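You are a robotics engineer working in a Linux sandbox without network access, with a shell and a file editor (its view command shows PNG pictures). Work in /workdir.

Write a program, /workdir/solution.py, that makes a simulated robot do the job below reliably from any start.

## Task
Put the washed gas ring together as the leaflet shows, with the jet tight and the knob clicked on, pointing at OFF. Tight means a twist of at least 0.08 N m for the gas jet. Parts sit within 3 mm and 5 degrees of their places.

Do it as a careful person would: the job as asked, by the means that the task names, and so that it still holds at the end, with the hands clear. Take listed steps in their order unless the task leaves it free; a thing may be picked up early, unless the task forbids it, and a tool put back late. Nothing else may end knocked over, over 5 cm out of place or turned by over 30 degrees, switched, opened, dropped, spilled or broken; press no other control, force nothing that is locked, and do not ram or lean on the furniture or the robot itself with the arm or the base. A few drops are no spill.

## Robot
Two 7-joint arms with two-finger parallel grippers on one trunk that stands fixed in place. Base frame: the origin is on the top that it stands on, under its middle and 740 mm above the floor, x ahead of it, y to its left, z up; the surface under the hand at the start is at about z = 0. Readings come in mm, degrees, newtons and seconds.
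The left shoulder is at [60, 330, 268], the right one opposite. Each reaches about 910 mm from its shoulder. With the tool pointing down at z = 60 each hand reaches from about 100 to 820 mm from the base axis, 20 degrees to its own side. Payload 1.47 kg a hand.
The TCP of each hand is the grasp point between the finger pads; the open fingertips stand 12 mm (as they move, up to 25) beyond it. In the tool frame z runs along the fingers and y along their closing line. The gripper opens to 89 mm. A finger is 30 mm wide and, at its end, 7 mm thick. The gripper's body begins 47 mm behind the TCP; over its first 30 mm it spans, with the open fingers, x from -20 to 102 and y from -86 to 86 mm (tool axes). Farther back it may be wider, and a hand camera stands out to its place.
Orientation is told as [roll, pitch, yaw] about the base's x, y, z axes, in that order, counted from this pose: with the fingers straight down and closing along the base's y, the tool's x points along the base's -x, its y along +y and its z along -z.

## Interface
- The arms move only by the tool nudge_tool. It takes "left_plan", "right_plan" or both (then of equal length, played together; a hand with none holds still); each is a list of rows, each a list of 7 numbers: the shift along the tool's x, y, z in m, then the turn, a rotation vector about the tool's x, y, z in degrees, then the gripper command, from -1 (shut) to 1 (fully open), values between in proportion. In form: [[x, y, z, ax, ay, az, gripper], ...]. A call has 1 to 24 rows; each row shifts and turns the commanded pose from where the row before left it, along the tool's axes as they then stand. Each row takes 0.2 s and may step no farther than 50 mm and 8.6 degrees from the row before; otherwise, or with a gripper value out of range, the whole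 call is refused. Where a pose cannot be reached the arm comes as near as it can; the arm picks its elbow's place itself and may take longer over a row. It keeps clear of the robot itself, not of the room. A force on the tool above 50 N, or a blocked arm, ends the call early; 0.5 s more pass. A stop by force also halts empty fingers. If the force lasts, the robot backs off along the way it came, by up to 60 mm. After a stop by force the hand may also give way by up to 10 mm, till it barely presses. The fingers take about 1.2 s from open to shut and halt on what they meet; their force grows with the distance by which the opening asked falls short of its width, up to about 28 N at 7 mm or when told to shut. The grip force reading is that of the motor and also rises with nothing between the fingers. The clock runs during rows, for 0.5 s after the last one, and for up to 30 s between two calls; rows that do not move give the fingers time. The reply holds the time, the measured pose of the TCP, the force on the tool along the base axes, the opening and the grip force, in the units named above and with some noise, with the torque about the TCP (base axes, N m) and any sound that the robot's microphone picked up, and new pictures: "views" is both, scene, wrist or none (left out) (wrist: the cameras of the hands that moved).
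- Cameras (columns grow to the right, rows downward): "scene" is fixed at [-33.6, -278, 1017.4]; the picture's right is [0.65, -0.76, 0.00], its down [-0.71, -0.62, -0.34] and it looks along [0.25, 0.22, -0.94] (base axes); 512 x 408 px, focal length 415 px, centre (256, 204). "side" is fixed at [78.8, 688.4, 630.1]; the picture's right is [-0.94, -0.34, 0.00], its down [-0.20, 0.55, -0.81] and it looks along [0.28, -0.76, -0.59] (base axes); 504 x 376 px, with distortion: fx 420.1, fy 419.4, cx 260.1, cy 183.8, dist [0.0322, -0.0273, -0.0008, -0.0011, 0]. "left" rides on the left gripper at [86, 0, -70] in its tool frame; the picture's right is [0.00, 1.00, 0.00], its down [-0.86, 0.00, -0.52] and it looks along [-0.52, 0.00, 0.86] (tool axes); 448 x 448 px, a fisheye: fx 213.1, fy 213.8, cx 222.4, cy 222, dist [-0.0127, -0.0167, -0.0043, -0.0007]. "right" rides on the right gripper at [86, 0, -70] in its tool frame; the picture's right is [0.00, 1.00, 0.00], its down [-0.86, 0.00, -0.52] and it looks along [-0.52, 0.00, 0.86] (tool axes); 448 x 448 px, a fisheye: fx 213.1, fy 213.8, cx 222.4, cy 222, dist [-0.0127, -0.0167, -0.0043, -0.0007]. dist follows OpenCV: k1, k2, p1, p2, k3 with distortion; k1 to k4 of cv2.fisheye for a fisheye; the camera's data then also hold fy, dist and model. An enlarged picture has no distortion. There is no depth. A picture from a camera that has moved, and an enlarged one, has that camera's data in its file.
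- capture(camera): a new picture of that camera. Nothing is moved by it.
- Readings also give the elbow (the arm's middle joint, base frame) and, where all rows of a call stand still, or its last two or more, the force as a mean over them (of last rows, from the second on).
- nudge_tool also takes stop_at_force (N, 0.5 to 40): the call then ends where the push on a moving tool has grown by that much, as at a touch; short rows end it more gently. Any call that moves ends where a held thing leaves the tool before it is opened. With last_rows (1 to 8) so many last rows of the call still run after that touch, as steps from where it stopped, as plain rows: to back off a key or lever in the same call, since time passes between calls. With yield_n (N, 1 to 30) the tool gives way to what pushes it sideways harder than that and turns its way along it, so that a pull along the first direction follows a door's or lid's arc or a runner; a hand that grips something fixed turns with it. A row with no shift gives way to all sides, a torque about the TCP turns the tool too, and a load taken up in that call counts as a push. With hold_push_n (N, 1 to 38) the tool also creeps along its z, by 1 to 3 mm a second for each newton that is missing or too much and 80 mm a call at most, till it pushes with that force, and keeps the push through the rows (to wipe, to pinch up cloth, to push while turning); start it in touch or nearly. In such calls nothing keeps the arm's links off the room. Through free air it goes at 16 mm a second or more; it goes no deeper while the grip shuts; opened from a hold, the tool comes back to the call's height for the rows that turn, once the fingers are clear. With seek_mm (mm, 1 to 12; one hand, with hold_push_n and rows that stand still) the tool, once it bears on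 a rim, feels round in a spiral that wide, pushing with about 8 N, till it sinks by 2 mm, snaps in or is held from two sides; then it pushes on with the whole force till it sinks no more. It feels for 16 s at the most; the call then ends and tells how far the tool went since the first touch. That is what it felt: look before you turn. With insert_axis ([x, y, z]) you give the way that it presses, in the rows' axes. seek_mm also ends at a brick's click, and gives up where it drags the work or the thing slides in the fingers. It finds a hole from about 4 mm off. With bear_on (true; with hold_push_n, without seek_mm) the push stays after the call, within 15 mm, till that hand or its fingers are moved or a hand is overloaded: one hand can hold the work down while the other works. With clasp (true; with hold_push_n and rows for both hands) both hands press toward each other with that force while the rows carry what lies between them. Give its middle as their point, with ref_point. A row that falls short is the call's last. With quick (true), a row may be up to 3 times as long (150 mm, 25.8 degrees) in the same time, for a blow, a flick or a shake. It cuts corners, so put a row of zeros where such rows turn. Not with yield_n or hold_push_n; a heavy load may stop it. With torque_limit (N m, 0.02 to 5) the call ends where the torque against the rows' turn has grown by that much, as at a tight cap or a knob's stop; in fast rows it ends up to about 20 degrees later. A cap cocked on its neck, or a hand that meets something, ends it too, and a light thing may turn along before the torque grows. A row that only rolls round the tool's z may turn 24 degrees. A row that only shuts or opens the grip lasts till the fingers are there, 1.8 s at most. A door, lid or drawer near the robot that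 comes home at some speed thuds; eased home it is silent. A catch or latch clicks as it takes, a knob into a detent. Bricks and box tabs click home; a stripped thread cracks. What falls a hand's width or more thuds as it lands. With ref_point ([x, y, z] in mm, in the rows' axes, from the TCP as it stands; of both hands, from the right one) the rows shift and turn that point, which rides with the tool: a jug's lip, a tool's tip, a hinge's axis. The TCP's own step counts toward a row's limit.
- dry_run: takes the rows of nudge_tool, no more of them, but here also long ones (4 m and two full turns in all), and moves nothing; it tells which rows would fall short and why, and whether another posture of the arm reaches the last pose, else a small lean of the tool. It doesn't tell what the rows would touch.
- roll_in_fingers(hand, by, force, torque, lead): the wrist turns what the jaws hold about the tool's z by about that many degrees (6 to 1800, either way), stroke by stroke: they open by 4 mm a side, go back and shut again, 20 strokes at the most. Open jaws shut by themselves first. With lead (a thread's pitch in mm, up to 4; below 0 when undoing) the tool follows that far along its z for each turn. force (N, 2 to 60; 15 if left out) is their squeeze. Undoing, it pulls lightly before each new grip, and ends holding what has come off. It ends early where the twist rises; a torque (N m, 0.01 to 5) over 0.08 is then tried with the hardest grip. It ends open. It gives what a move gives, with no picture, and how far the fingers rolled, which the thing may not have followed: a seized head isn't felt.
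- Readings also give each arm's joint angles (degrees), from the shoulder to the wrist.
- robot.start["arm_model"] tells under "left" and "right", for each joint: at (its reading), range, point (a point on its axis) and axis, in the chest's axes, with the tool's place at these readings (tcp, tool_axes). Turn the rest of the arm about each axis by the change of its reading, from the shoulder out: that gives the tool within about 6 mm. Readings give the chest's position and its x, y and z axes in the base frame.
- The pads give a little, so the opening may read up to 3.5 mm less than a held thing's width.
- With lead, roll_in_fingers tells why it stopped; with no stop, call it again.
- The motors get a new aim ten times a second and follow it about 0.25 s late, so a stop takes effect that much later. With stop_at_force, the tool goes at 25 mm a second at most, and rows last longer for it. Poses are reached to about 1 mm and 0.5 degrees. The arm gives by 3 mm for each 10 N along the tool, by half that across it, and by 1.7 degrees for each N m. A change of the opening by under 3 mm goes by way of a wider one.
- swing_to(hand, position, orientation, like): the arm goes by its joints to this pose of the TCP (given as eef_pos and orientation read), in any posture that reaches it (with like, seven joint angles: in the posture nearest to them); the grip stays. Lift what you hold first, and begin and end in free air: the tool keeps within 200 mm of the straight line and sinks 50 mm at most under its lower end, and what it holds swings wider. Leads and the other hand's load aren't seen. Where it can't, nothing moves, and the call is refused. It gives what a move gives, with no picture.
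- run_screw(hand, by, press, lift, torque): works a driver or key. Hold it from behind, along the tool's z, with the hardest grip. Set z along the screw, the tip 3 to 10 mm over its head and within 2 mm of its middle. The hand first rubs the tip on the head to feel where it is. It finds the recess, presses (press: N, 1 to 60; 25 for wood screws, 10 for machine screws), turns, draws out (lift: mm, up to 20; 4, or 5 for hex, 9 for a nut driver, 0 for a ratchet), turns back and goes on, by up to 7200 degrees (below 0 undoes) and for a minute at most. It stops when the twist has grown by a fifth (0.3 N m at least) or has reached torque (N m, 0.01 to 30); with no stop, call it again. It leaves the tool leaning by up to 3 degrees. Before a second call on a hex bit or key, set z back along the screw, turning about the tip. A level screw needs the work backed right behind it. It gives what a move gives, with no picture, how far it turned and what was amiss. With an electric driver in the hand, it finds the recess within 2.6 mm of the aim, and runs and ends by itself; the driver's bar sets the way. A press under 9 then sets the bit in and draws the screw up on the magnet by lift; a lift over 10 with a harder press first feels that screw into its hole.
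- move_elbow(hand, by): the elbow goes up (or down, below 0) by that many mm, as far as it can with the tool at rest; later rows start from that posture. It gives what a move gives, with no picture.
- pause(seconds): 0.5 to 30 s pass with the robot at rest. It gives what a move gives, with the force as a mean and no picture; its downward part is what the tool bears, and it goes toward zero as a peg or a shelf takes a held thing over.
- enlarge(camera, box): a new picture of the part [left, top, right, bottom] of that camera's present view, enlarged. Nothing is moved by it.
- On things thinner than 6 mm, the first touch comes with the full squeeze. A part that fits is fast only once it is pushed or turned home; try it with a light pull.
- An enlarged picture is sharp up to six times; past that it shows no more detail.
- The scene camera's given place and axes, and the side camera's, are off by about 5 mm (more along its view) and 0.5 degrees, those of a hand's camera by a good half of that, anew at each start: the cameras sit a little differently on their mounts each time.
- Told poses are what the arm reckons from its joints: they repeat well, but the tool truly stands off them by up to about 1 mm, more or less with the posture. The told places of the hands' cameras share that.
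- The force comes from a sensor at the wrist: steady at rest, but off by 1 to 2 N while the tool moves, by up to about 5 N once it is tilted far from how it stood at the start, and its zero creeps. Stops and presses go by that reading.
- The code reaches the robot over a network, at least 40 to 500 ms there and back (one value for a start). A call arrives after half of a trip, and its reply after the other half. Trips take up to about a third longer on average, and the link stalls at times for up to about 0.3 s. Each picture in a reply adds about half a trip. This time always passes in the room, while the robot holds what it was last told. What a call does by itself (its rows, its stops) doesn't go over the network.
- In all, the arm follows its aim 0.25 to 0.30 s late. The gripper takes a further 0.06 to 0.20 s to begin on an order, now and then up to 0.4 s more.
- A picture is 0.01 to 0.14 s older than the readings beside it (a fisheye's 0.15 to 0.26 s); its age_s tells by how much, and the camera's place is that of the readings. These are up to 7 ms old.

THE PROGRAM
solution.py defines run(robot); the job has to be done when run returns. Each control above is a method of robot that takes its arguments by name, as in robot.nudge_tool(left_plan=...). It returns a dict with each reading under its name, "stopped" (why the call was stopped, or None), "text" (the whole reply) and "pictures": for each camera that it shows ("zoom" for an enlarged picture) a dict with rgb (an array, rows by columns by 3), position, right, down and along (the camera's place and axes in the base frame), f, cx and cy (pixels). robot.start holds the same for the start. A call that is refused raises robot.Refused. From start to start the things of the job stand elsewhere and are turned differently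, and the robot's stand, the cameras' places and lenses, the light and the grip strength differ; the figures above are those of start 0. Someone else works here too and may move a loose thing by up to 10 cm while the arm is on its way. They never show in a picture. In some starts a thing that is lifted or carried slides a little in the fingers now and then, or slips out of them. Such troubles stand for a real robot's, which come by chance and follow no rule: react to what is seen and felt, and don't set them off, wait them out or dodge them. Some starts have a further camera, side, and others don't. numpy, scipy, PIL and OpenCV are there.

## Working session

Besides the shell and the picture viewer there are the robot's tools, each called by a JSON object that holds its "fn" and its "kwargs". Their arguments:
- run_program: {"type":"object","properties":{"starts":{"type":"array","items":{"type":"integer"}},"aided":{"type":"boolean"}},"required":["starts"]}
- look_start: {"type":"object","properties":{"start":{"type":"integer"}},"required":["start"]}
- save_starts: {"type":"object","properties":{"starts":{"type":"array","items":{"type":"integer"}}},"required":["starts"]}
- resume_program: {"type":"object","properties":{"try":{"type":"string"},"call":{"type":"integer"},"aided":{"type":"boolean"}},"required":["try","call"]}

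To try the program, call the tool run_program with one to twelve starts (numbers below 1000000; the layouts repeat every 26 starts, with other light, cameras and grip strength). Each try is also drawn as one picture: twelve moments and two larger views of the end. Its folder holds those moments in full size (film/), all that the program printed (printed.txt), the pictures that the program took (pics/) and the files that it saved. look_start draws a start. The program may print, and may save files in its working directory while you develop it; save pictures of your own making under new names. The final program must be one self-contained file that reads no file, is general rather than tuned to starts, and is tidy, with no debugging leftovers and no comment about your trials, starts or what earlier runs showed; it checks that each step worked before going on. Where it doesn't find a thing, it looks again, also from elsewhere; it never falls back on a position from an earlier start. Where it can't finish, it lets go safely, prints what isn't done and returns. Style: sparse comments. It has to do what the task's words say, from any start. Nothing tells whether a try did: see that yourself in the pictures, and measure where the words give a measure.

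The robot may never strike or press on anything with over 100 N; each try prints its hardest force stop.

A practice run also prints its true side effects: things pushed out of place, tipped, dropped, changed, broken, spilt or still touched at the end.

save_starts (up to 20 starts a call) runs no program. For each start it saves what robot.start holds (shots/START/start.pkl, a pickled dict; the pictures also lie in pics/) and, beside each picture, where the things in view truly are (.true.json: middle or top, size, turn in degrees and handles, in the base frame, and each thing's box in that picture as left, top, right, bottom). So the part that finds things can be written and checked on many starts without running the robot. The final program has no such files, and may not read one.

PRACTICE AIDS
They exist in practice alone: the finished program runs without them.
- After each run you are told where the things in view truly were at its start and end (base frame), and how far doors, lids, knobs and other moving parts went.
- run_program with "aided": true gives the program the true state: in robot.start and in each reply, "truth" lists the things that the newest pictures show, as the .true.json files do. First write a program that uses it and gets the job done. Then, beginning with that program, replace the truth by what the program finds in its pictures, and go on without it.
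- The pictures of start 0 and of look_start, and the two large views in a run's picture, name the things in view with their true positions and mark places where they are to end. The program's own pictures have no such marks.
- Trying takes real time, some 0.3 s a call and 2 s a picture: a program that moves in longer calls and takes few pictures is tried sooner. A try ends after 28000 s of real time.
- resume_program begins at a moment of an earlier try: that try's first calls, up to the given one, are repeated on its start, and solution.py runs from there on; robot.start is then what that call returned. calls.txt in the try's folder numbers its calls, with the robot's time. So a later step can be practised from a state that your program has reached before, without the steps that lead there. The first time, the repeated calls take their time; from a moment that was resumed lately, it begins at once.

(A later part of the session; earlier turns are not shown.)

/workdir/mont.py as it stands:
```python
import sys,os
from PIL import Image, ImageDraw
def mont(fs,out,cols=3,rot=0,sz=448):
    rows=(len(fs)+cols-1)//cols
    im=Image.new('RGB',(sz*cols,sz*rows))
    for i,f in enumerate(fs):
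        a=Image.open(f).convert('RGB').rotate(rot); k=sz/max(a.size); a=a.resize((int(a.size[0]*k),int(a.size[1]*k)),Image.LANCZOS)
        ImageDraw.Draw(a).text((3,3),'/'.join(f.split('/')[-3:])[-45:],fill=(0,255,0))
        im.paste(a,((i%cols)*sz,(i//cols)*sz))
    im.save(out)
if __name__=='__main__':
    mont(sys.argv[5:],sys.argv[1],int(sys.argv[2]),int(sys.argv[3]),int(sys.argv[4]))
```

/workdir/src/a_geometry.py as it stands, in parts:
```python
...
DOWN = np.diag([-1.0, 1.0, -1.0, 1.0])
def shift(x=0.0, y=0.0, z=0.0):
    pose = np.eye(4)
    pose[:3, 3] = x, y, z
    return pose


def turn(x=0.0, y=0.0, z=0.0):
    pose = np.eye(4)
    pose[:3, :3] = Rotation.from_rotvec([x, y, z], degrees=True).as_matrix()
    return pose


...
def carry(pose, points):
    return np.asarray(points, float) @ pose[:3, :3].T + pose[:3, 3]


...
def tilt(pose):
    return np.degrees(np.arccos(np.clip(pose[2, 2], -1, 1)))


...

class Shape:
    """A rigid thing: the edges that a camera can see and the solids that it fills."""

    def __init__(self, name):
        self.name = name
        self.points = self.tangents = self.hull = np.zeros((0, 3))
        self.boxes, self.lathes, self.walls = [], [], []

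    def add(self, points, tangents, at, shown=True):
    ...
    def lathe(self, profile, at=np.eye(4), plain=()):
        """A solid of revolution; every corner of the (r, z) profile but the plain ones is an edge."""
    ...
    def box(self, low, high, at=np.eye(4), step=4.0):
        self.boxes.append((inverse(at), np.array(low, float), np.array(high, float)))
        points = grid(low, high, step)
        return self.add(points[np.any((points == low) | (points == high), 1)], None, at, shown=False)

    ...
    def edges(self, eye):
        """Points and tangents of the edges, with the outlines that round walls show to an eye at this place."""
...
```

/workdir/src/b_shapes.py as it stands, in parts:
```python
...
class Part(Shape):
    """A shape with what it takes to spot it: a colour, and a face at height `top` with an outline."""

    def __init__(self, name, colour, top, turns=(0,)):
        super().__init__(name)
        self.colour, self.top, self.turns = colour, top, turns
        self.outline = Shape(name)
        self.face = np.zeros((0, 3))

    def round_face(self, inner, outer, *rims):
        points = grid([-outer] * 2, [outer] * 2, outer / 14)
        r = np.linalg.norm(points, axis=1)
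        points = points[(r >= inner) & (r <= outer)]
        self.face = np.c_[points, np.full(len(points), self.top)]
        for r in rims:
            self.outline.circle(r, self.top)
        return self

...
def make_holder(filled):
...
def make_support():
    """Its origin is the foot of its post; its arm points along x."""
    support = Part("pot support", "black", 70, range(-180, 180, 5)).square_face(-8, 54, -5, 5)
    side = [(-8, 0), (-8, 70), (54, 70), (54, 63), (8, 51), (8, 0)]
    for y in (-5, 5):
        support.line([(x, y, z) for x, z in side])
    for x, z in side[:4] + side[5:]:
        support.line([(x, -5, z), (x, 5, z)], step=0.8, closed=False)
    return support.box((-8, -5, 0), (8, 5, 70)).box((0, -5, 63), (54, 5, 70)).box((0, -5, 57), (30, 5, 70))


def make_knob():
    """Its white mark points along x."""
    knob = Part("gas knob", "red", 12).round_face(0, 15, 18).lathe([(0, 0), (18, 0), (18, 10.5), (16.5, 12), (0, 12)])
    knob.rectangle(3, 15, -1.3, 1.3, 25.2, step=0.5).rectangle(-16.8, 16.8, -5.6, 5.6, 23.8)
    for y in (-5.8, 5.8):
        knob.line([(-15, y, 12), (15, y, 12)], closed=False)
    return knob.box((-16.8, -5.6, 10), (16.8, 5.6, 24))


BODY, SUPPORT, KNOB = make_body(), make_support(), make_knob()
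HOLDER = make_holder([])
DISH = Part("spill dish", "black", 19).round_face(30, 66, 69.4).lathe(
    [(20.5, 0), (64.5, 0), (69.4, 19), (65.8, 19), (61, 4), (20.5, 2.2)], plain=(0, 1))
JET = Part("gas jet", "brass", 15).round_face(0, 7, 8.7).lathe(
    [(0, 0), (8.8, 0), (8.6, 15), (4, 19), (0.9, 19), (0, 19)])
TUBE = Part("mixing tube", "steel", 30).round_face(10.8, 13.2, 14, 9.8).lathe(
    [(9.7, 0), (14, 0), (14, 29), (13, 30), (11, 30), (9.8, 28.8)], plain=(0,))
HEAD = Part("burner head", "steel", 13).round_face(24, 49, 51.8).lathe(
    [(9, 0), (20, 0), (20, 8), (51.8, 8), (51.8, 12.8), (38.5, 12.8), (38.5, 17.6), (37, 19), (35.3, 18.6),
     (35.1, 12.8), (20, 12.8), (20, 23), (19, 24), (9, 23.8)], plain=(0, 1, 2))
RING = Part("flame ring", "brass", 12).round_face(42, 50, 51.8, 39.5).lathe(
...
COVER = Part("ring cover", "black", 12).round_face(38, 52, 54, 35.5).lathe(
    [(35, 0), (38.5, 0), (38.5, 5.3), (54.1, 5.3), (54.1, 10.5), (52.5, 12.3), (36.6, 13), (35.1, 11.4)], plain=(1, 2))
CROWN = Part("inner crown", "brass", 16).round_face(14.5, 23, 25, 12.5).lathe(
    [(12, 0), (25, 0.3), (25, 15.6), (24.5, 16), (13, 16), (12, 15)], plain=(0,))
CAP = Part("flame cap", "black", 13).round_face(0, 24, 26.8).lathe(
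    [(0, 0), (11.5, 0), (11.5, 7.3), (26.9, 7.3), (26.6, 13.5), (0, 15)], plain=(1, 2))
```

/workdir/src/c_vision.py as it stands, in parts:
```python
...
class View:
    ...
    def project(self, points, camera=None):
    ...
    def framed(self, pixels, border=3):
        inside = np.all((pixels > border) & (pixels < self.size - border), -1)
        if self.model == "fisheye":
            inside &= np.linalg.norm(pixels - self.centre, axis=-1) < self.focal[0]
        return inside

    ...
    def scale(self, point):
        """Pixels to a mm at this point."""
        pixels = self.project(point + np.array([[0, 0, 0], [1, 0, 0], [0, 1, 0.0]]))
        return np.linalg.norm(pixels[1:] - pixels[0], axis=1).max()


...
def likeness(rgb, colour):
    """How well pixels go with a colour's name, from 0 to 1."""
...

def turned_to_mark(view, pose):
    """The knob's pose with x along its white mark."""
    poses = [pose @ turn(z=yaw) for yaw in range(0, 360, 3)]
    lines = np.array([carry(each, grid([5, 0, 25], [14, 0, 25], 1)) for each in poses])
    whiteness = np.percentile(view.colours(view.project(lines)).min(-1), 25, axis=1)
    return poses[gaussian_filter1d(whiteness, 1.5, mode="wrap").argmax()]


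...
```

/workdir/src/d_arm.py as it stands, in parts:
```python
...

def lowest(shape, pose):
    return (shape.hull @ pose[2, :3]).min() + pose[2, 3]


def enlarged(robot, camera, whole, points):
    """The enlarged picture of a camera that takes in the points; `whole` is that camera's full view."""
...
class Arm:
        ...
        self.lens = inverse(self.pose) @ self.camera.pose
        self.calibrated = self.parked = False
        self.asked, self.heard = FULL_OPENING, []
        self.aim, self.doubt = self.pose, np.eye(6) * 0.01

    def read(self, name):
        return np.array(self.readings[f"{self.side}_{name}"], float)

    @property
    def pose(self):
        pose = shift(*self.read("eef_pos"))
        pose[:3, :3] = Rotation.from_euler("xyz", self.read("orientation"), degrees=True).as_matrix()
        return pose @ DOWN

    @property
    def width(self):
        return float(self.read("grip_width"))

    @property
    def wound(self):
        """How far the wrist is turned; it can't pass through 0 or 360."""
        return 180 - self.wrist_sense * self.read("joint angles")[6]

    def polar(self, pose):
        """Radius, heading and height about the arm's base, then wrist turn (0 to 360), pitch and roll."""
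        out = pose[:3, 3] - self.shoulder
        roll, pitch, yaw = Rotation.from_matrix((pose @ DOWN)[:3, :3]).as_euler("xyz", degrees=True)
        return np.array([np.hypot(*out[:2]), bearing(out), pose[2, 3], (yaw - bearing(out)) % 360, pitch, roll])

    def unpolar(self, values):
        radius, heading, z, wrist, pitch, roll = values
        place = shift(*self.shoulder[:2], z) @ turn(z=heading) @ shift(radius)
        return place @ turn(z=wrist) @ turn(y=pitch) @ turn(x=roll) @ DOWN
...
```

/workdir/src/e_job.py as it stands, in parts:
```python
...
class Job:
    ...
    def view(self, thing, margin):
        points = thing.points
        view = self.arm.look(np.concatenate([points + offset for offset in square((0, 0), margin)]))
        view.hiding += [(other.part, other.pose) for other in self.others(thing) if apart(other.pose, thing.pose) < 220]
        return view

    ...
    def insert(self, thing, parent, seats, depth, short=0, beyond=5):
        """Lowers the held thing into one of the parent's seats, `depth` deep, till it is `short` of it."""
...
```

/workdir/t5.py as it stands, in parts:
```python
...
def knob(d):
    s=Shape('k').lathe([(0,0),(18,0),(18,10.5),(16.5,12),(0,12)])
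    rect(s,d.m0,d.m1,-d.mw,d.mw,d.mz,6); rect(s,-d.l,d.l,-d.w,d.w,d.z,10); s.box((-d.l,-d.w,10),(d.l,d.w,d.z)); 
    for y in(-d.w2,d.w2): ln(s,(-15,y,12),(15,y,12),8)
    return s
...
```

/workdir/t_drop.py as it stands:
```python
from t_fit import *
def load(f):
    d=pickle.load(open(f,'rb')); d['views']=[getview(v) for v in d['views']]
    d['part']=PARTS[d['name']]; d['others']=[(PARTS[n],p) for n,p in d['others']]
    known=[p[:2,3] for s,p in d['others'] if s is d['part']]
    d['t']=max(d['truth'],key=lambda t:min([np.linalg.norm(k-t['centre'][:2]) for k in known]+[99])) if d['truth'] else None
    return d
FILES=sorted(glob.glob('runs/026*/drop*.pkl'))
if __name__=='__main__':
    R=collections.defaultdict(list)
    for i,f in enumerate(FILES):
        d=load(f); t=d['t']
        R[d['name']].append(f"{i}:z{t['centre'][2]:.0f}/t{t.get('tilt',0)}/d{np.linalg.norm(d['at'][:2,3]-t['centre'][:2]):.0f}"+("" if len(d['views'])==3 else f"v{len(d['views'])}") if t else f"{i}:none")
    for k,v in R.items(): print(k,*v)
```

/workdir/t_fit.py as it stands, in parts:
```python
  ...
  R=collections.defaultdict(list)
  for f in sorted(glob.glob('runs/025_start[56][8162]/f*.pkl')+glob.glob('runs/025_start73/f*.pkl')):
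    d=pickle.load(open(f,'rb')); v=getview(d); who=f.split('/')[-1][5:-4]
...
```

View /workdir/m.png

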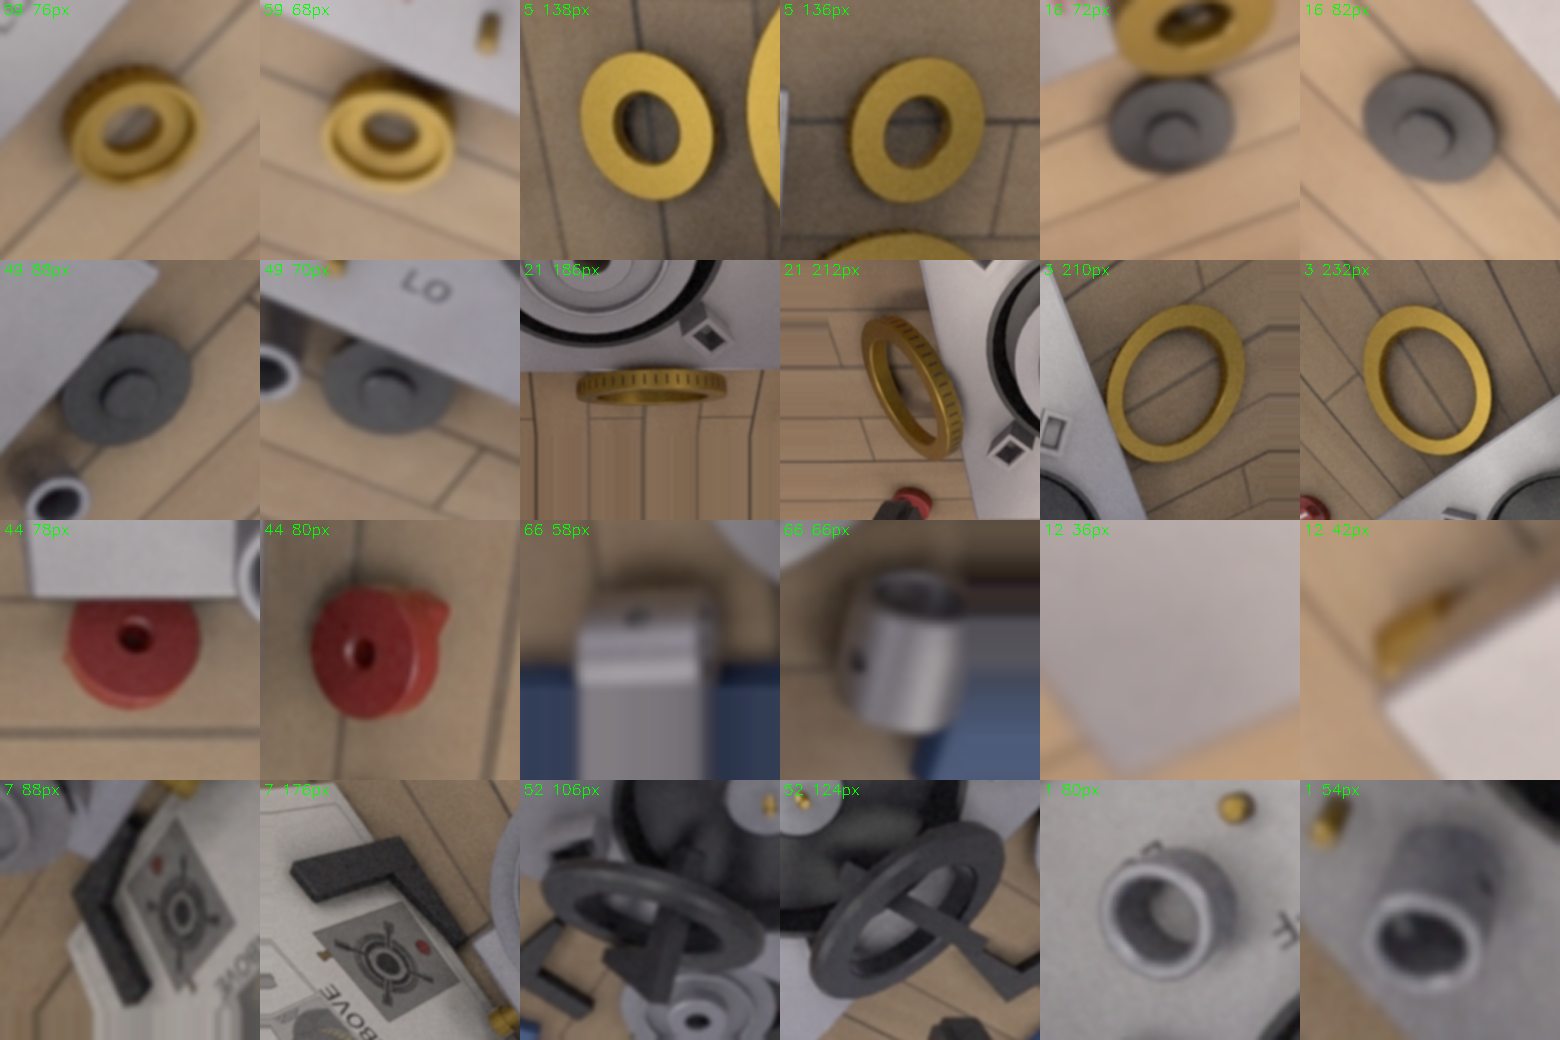

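```bash
cd /workdir && ls runs/025_start52/*tube*.jpg runs/025_start52/*_ring.jpg runs/025_start61/*tube*.jpg | tr '\n' ' ' | sed 's#runs/025_start##g'; python3 mont.py m.png 4 180 390 $(ls runs/025_start52/*sight_tube.jpg | tail -1) $(ls runs/025_start61/*sight_tube.jpg | tail -1) $(ls runs/025_start73/*sight_tube.jpg | tail -1) $(ls runs/025_start58/*sight_tube.jpg | tail -1) $(ls runs/025_start52/*sight_ring.jpg | tail -1) $(ls runs/025_start52/*inspect_load_ring.jpg | tail -1) $(ls runs/025_start52/*sight_dish.jpg | tail -1) $(ls runs/025_start52/*inspect_load_jet.jpg | tail -1)
```

```text
52/f080_sight_tube.jpg 52/f083_sight_tube.jpg 52/f088_inspect_load_tube.jpg 52/f092_inspect_load_tube.jpg 52/f099_is_seated_tube.jpg 52/f126_sight_ring.jpg 52/f129_sight_ring.jpg 52/f134_inspect_load_ring.jpg 52/f138_inspect_load_ring.jpg 52/f144_is_seated_ring.jpg 61/f084_sight_tube.jpg 61/f087_sight_tube.jpg 61/f092_inspect_load_tube.jpg 61/f096_inspect_load_tube.jpg 61/f104_sight_tube.jpg 61/f107_sight_tube.jpg 61/f112_inspect_load_tube.jpg 61/f116_inspect_load_tube.jpg 61/f123_is_seated_tube.jpg 
```

View /workdir/m.png

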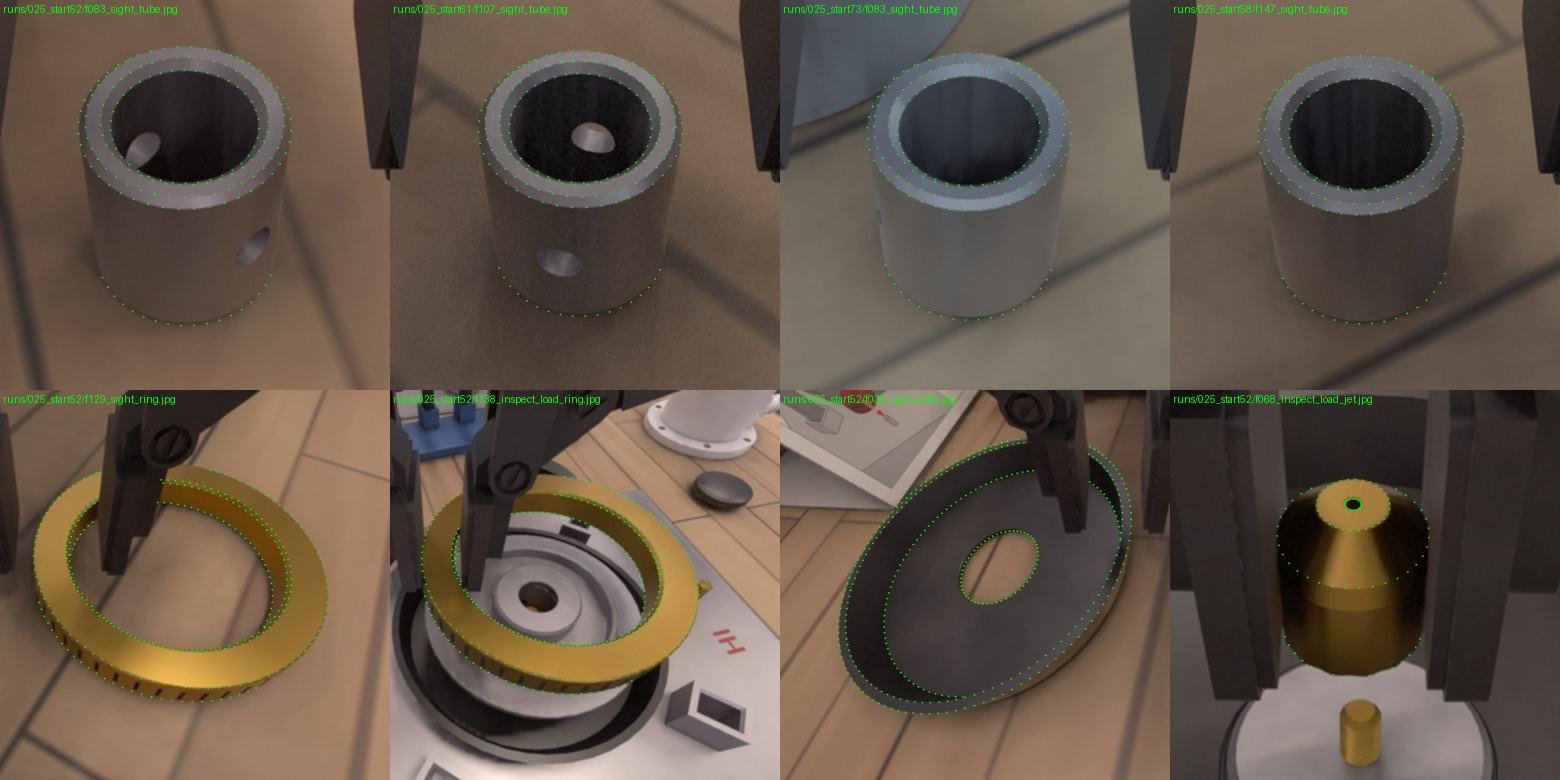

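```bash
cd /workdir && python3 - <<'EOF'
p='src/b_shapes.py'; s=open(p).read()
s=s.replace('''    [(9.7, 0), (14, 0), (14, 29), (13, 30), (11, 30), (9.8, 28.8)], plain=(0,))''','''    [(9.8, 1.2), (11, 0), (13, 0), (14, 1), (14, 29), (13, 30), (11, 30), (9.8, 28.8)])''')
s=s.replace('''    [(9, 0), (20, 0), (20, 8), (51.8, 8), (51.8, 12.8), (38.5, 12.8), (38.5, 17.6), (37, 19), (35.3, 18.6),
     (35.1, 12.8), (20, 12.8), (20, 23), (19, 24), (9, 23.8)], plain=(0, 1, 2))''','''    [(14.6, 0), (20, 0), (20, 8), (51.8, 8), (51.8, 12.8), (38.5, 12.8), (38.5, 17.6), (37, 19), (35.3, 18.6),
     (35.1, 12.8), (20, 12.8), (20, 23), (19, 24), (9, 23.8), (9, 20), (14.6, 20)], plain=(14, 15))''')
s=s.replace('''(36.6, 13), (35.1, 11.4)], plain=(1, 2))''','''(36.6, 13), (35.1, 11.4)])''')
s=s.replace('''    [(12, 0), (25, 0.3), (25, 15.6), (24.5, 16), (13, 16), (12, 15)], plain=(0,))''','''    [(12, 6), (21, 6), (21, 0), (25, 0), (25, 15.6), (24.5, 16), (13, 16), (12, 15)])''')
s=s.replace('''(26.6, 13.5), (0, 15)], plain=(1, 2))''','''(26.6, 13.5), (0, 15)])''')
s=s.replace('''    [(0, 0), (8.8, 0), (8.6, 15), (4, 19), (0.9, 19), (0, 19)])''','''    [(0, 10), (3.3, 10), (3.3, 0), (8.8, 0), (8.6, 15), (4, 19), (0.9, 19), (0, 19)], plain=(1,))''')
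s=s.replace('''.round_face(0, 15, 18).lathe([(0, 0), (18, 0), (18, 10.5), (16.5, 12), (0, 12)])''','''.round_face(0, 15, 18)
    knob.lathe([(0, 10), (4, 10), (4, 0), (18, 0), (18, 10.5), (16.5, 12), (0, 12)], plain=(1,))''')
s=s.replace('''    support = Part("pot support", "black", 70, range(-180, 180, 5))''','''    support = Part("pot support", "black", 70, range(-180, 180, 5), spin=360)''')
s=s.replace('''    return support.box((-8, -5, 0), (8, 5, 70)).box((0, -5, 63), (54, 5, 70)).box((0, -5, 57), (30, 5, 70))''','''    support.box((-8, -5, 0), (8, 5, 70)).box((0, -5, 63), (54, 5, 70))
    return support.box((0, -5, 0), (47, 5, 6.5), shift(8, 0, 51) @ turn(y=-14.6))''')
s=s.replace('''Part("gas knob", "red", 12)''','''Part("gas knob", "red", 12, spin=180)''')
s=s.replace('''    def __init__(self, name, colour, top, turns=(0,)):
        super().__init__(name)
        self.colour, self.top, self.turns = colour, top, turns
''','''    def __init__(self, name, colour, top, turns=(0,), spin=0):
        super().__init__(name)
        self.colour, self.top, self.turns, self.spin = colour, top, turns, spin
''')
s=s.replace('''    def round_face(self''','''    @property
    def middle(self):
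        return (self.hull.min(0) + self.hull.max(0)) / 2

    @property
    def size(self):
        return np.linalg.norm(self.hull - self.middle, axis=1).max()

    def attitudes(self, step):
        """Poses in all orientations, about `step` apart, with the middle over the origin and the lowest point at 0."""
        for lean in range(0, 181, step):
            count = max(1, round(360 / step * np.sin(np.radians(lean))))
            for azimuth, spin in product(np.arange(count) * 360 / count, range(0, max(self.spin, 1), step)):
                pose = turn(z=azimuth) @ turn(y=lean) @ turn(z=spin) @ shift(*-self.middle)
                yield shift(z=-lowest(self, pose)) @ pose

    def round_face(self''')
open(p,'w').write(s)
p='src/d_arm.py'; s=open(p).read()
t='''def lowest(shape, pose):
    return (shape.hull @ pose[2, :3]).min() + pose[2, 3]


'''
s=s.replace(t,''); open(p,'w').write(s)
p='src/a_geometry.py'; s=open(p).read()
s=s.replace("class Shape:",t+"class Shape:"); open(p,'w').write(s)
p='src/c_vision.py'; s=open(p).read()
s=s.replace('''def turned_to_mark(''','''class Plan(View):
    """A view redrawn from straight above, with pixels of `cell` mm at the centre's height, as evidence for a colour."""

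    def __init__(self, view, centre, half, cell, colour):
        n, eye = int(half / cell), view.pose[:3, 3]
        self.pose, self.size, self.model, self.hiding = shift(*eye) @ DOWN, np.full(2, 2 * n + 1), None, []
        self.focal = np.full(2, (eye[2] - centre[2]) / cell)
        self.centre = n + 0.5 + (centre[:2] - eye[:2]) * (1, -1) / cell
        self.offsets = np.dstack(np.meshgrid(np.arange(n, -n - 1, -1) * cell, np.arange(-n, n + 1) * cell))
        pixels = view.project(centre + self.offsets @ np.eye(2, 3)).astype(np.float32)
        source = cv2.GaussianBlur(view.rgb, (0, 0), max(0.4 * cell * view.scale(centre), 0.1))
        self.rgb = cv2.remap(source, pixels, None, cv2.INTER_LINEAR, borderMode=cv2.BORDER_REPLICATE)
        logs = np.log(self.rgb + 20)
        gx, gy = cv2.Sobel(logs, -1, 1, 0) / 8, cv2.Sobel(logs, -1, 0, 1) / 8
        power = (gx ** 2 + gy ** 2).sum(-1) + 0.04 ** 2
        grain = np.dstack([(gx ** 2 - gy ** 2).sum(-1), 2 * (gx * gy).sum(-1)]) / power[..., None]
        tone = likeness(self.rgb, colour) - 0.5
        for shape, pose in view.hiding:
            points = carry(pose, shape.hull)
            points = points[points[:, 2] < eye[2] - 40]
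            hides = self.paint(self.project(points[points[:, 2] > centre[2]]), 12 / cell) > 0
            tone[hides] = np.maximum(tone[hides], 0)
            if shape.colour == colour:
                same = self.paint(self.project(points), 12 / cell) > 0
                tone[same] = np.minimum(tone[same], 0)
            if len(shape.points) and len(points):
                grain[self.paint(self.edges(shape, pose)[1], 4) > 0] *= 0.2
        self.fields = (np.dstack([grain, tone]) * view.framed(pixels)[..., None]).astype(np.float32)

    def paint(self, pixels, width):
        mask = np.zeros(self.size, np.float32)
        mask[tuple(pixels[self.framed(pixels, 0.5) & np.all(pixels < self.size - 1, 1)].round().astype(int).T[::-1])] = 1
        return cv2.dilate(mask, np.ones((int(width) | 1,) * 2, np.uint8))

    def evidence(self, part, pose, cell):
        """How much speaks for the part in this pose, shifted by each of the offsets."""
        n, m = self.size[0] // 2, int(1.3 * part.size / cell) + 2
        _, pixels, normals = self.edges(part, pose)
        kernel = np.zeros((2 * m + 1, 2 * m + 1, 3), np.float32)
        twice = 2 * np.arctan2(normals[:, 1], normals[:, 0])
        column, row = np.clip(pixels.round().astype(int) - n + m, 0, 2 * m).T
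        kernel[row, column, :2] = np.c_[np.cos(twice), np.sin(twice)]
        column, row = np.clip(self.project(carry(pose, part.hull)).round().astype(int) - n + m, 0, 2 * m).T
        body = np.zeros(kernel.shape[:2], np.uint8)
        body[row, column] = 1
        kernel[..., 2] = WC * cv2.morphologyEx(body, cv2.MORPH_CLOSE, np.ones((int(5 / cell) | 1,) * 2, np.uint8))
        fields = cv2.copyMakeBorder(self.fields, m, m, m, m, cv2.BORDER_CONSTANT)
        return cv2.matchTemplate(fields, kernel, cv2.TM_CCORR)


WC = 0.3


def rummage(views, part, centre, radius, step, most=6):
    """Likely poses of a part that may lie any way up, on the table or on the gas ring, with their scores."""
    cell, found = max(part.size / 20, 0.8), []
    for floor in (0, 60, 88):
        plans = [Plan(view, np.r_[centre[:2], floor + 12], radius + 1.3 * part.size, cell, part.colour) for view in views]
        offsets, here = plans[0].offsets, []
        near = np.linalg.norm(offsets, axis=-1) <= radius
        for pose in part.attitudes(step):
            pose = shift(*centre[:2], floor) @ pose
            score = near * sum(plan.evidence(part, pose, cell) for plan in plans)
            best = np.unravel_index(score.argmax(), score.shape)
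            here.append((score[best], shift(*offsets[best]) @ pose))
        found += sorted(here, key=lambda item: -item[0])[:most]
    return sorted(found, key=lambda item: -item[0])


def turned_to_mark(''')
open(p,'w').write(s)
p='src/a_geometry.py'; s=open(p).read()
s=s.replace('''    def __init__(self, name):
        self.name = name
''','''    def __init__(self, name, colour="black"):
        self.name, self.colour = name, colour
''')
open(p,'w').write(s)
p='src/b_shapes.py'; s=open(p).read()
s=s.replace('''        super().__init__(name)
        self.colour, self.top, self.turns, self.spin = colour, top, turns, spin''','''        super().__init__(name, colour)
        self.top, self.turns, self.spin = top, turns, spin''')
open(p,'w').write(s)
EOF
cat > t_rum.py <<'EOF'
from t_drop import *
import time
cv2.setNumThreads(1)
def one(i):
    d=load(FILES[i]); t=d['t']; part=d['part']; c=np.array(t['centre'],float)
    for v in d['views']: v.hiding+=d['others']
    t0=time.time()
    r=rummage(d['views'],part,d['at'][:2,3],200,30)
    e=[np.linalg.norm(carry(p,part.middle)-c) for s,p in r]
    k=int(np.argmax(np.array(e)<25)) if min(e)<25 else -1
    return f"{i:2d} {part.name:12s} z{c[2]:.0f} t{t.get('tilt',0)} d{np.linalg.norm(c[:2]-d['at'][:2,3]):.0f} rank {k} err {e[0]:.0f} score {r[0][0]:.0f} {r[k][0]:.0f} tilt {tilt(r[k][1]):.0f} {time.time()-t0:.0f}s"
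if __name__=='__main__':
    from multiprocessing import Pool
    with Pool(2) as P:
        for l in P.imap(one,[int(a) for a in sys.argv[1:]] or range(len(FILES))): print(l,flush=True)
EOF
OMP_NUM_THREADS=1 timeout 550 python3 t_rum.py 0 1 2 3 6 12 16 21 20 27 31 7
```

```text
 0 gas jet      z68 t0 d132 rank 0 err 2 score 249 249 tilt 0 18s
 1 mixing tube  z73 t0 d105 rank -1 err 299 score 628 569 tilt 120 12s
 2 burner head  z76 t23 d88 rank -1 err 157 score 647 325 tilt 120 4s
 3 flame ring   z6 t0 d167 rank 0 err 2 score 920 920 tilt 0 4s
 6 flame cap    z72 t19 d46 rank -1 err 203 score 578 384 tilt 30 10s
12 gas jet      z9 t90 d128 rank 0 err 3 score 159 159 tilt 90 18s
16 flame cap    z8 t180 d205 rank 0 err 5 score 524 524 tilt 180 10s
21 flame ring   z38 t41 d142 rank 0 err 16 score 412 412 tilt 60 4s
20 gas knob     z21 t41 d59 rank 0 err 2 score 629 629 tilt 30 66s
27 pot support  z5 t90 d56 rank 0 err 3 score 281 281 tilt 90 46s
31 pot support  z5 t90 d68 rank 0 err 3 score 398 398 tilt 90 44s
 7 pot support  z32 t147 d186 rank 1 err 186 score 390 387 tilt 120 44s
```

```bash
cd /workdir && python3 - <<'EOF'
p='src/c_vision.py'; s=open(p).read()
s=s.replace('''        kernel[..., 2] = WC * cv2.morphologyEx(body, cv2.MORPH_CLOSE, np.ones((int(5 / cell) | 1,) * 2, np.uint8))
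''','''        body = cv2.morphologyEx(body, cv2.MORPH_CLOSE, np.ones((int(5 / cell) | 1,) * 2, np.uint8))
        fringe = cv2.dilate(body, np.ones((7, 7), np.uint8)) - body
        kernel[..., 2] = WC * (body - fringe * (body.sum() / fringe.sum()))
''')
s=s.replace("n, m = self.size[0] // 2, int(1.3 * part.size / cell) + 2","n, m = self.size[0] // 2, self.reach")
s=s.replace("def __init__(self, view, centre, half, cell, colour):\n        n, eye = int(half / cell), view.pose[:3, 3]","def __init__(self, view, centre, radius, cell, part):\n        self.reach, colour = int(1.25 * part.size / cell) + 4, part.colour\n        n, eye = int(radius / cell) + self.reach, view.pose[:3, 3]")
s=s.replace('''        fields = cv2.copyMakeBorder(self.fields, m, m, m, m, cv2.BORDER_CONSTANT)
        return cv2.matchTemplate(fields, kernel, cv2.TM_CCORR)''','''        return cv2.matchTemplate(self.fields, kernel, cv2.TM_CCORR)''')
s=s.replace("radius + 1.3 * part.size, cell, part.colour) for view in views]","radius, cell, part) for view in views]")
s=s.replace("cell, found = max(part.size / 20, 0.8), []","cell, found = max(part.size / 20, radius / 140, 0.7), []")
s=s.replace("offsets, here = plans[0].offsets, []","m, here = plans[0].reach, []\n        offsets = plans[0].offsets[m:-m, m:-m]")
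s=s.replace("WC = 0.3","WC = 0.2")
s=s.replace("if shape.colour == colour:","if shape.colour in (colour, None):")
open(p,'w').write(s)
p='src/b_shapes.py'; s=open(p).read()
s=s.replace("HOLDER = make_holder([])\n",'''HOLDER = make_holder([])
STAND = Shape("leaflet stand", None).box((0, -245, -4), (340, 265, 0), shift(120) @ turn(y=-53.9), step=10)
''')
open(p,'w').write(s)
EOF
sed -i "s/for v in d\['views'\]: v.hiding+=d\['others'\]/for v in d['views']: v.hiding+=d['others']+[(STAND,d['body'])]/" t_rum.py
python3 - <<'EOF'
import sys; sys.path.insert(0,'/workdir')
import json
for s in (16,0,12):
  for c in ('scene','side','right','left'):
    try: d=json.load(open(f'/workdir/shots/{s}/pics/000_{c}.true.json'))
    except: continue
    for t in d['things']:
        if t['name'] in('leaflet','gas ring body'): print(s,c,t['name'],t['centre'],t['size'],t.get('foot_top_z'))
EOF
OMP_NUM_THREADS=1 timeout 570 python3 t_rum.py 1 2 6 7 37 46 66 13 48 58 69 71 60 23 30 22 45 36 65 59 15 70
```

```text
16 scene gas ring body [402.0, -175.0, 38.0] [208.0, 268.0, 76.0] [0.0, 76.0]
16 scene leaflet [634.0, -175.0, 133.0] [420.0, 193.0, 265.0] [0.0, 265.0]
16 side gas ring body [402.0, -175.0, 38.0] [208.0, 268.0, 76.0] [0.0, 76.0]
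16 side leaflet [634.0, -175.0, 133.0] [420.0, 193.0, 265.0] [0.0, 265.0]
16 right gas ring body [402.0, -175.0, 38.0] [208.0, 268.0, 76.0] [0.0, 76.0]
16 right leaflet [634.0, -175.0, 133.0] [420.0, 193.0, 265.0] [0.0, 265.0]
16 left gas ring body [402.0, -175.0, 38.0] [208.0, 268.0, 76.0] [0.0, 76.0]
16 left leaflet [634.0, -175.0, 133.0] [420.0, 193.0, 265.0] [0.0, 265.0]
0 scene gas ring body [402.0, -75.0, 38.0] [208.0, 268.0, 76.0] [0.0, 76.0]
0 scene leaflet [640.0, -92.0, 133.0] [420.0, 193.0, 265.0] [0.0, 265.0]
0 side gas ring body [402.0, -75.0, 38.0] [208.0, 268.0, 76.0] [0.0, 76.0]
0 side leaflet [640.0, -92.0, 133.0] [420.0, 193.0, 265.0] [0.0, 265.0]
0 right gas ring body [402.0, -75.0, 38.0] [208.0, 268.0, 76.0] [0.0, 76.0]
0 right leaflet [640.0, -92.0, 133.0] [420.0, 193.0, 265.0] [0.0, 265.0]
0 left gas ring body [402.0, -75.0, 38.0] [208.0, 268.0, 76.0] [0.0, 76.0]
0 left leaflet [640.0, -92.0, 133.0] [420.0, 193.0, 265.0] [0.0, 265.0]
12 scene gas ring body [352.0, -25.0, 38.0] [208.0, 268.0, 76.0] [0.0, 76.0]
12 scene leaflet [584.0, -25.0, 133.0] [420.0, 193.0, 265.0] [0.0, 265.0]
12 side gas ring body [352.0, -25.0, 38.0] [208.0, 268.0, 76.0] [0.0, 76.0]
12 side leaflet [584.0, -25.0, 133.0] [420.0, 193.0, 265.0] [0.0, 265.0]
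12 right gas ring body [352.0, -25.0, 38.0] [208.0, 268.0, 76.0] [0.0, 76.0]
12 right leaflet [584.0, -25.0, 133.0] [420.0, 193.0, 265.0] [0.0, 265.0]
12 left gas ring body [352.0, -25.0, 38.0] [208.0, 268.0, 76.0] [0.0, 76.0]
12 left leaflet [584.0, -25.0, 133.0] [420.0, 193.0, 265.0] [0.0, 265.0]
 1 mixing tube  z73 t0 d105 rank 0 err 6 score 263 263 tilt 0 7s
 2 burner head  z76 t23 d88 rank 0 err 13 score 520 520 tilt 30 3s
 6 flame cap    z72 t19 d46 rank -1 err 78 score 238 159 tilt 150 9s
 7 pot support  z32 t147 d186 rank 1 err 170 score 250 243 tilt 120 36s
37 mixing tube  z73 t0 d128 rank 0 err 9 score 374 374 tilt 0 7s
46 mixing tube  z15 t0 d141 rank 0 err 7 score 530 530 tilt 0 7s
66 mixing tube  z14 t90 d207 rank 0 err 10 score 167 167 tilt 120 7s
13 burner head  z12 t0 d161 rank 0 err 4 score 691 691 tilt 0 4s
48 ring cover   z83 t2 d68 rank 0 err 20 score 424 424 tilt 0 3s
58 ring cover   z82 t3 d35 rank 7 err 153 score 340 292 tilt 30 3s
69 ring cover   z68 t5 d23 rank 0 err 2 score 867 867 tilt 0 3s
71 flame cap    z68 t20 d28 rank 0 err 7 score 339 339 tilt 180 9s
60 flame cap    z71 t27 d83 rank 0 err 8 score 456 456 tilt 150 9s
23 flame cap    z66 t0 d142 rank 0 err 2 score 653 653 tilt 180 9s
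30 ring cover   z38 t44 d140 rank 0 err 12 score 384 384 tilt 60 3s
22 ring cover   z10 t5 d141 rank 0 err 4 score 1076 1076 tilt 0 3s
45 gas jet      z72 t0 d30 rank 0 err 3 score 229 229 tilt 0 7s
36 gas jet      z9 t87 d113 rank 0 err 1 score 163 163 tilt 0 7s
65 gas jet      z9 t87 d133 rank 6 err 175 score 87 69 tilt 30 7s
59 inner crown  z8 t180 d185 rank 0 err 2 score 917 917 tilt 180 9s
15 inner crown  z71 t14 d125 rank 0 err 4 score 751 751 tilt 0 9s
70 inner crown  z75 t24 d119 rank 0 err 5 score 551 551 tilt 30 9s
```

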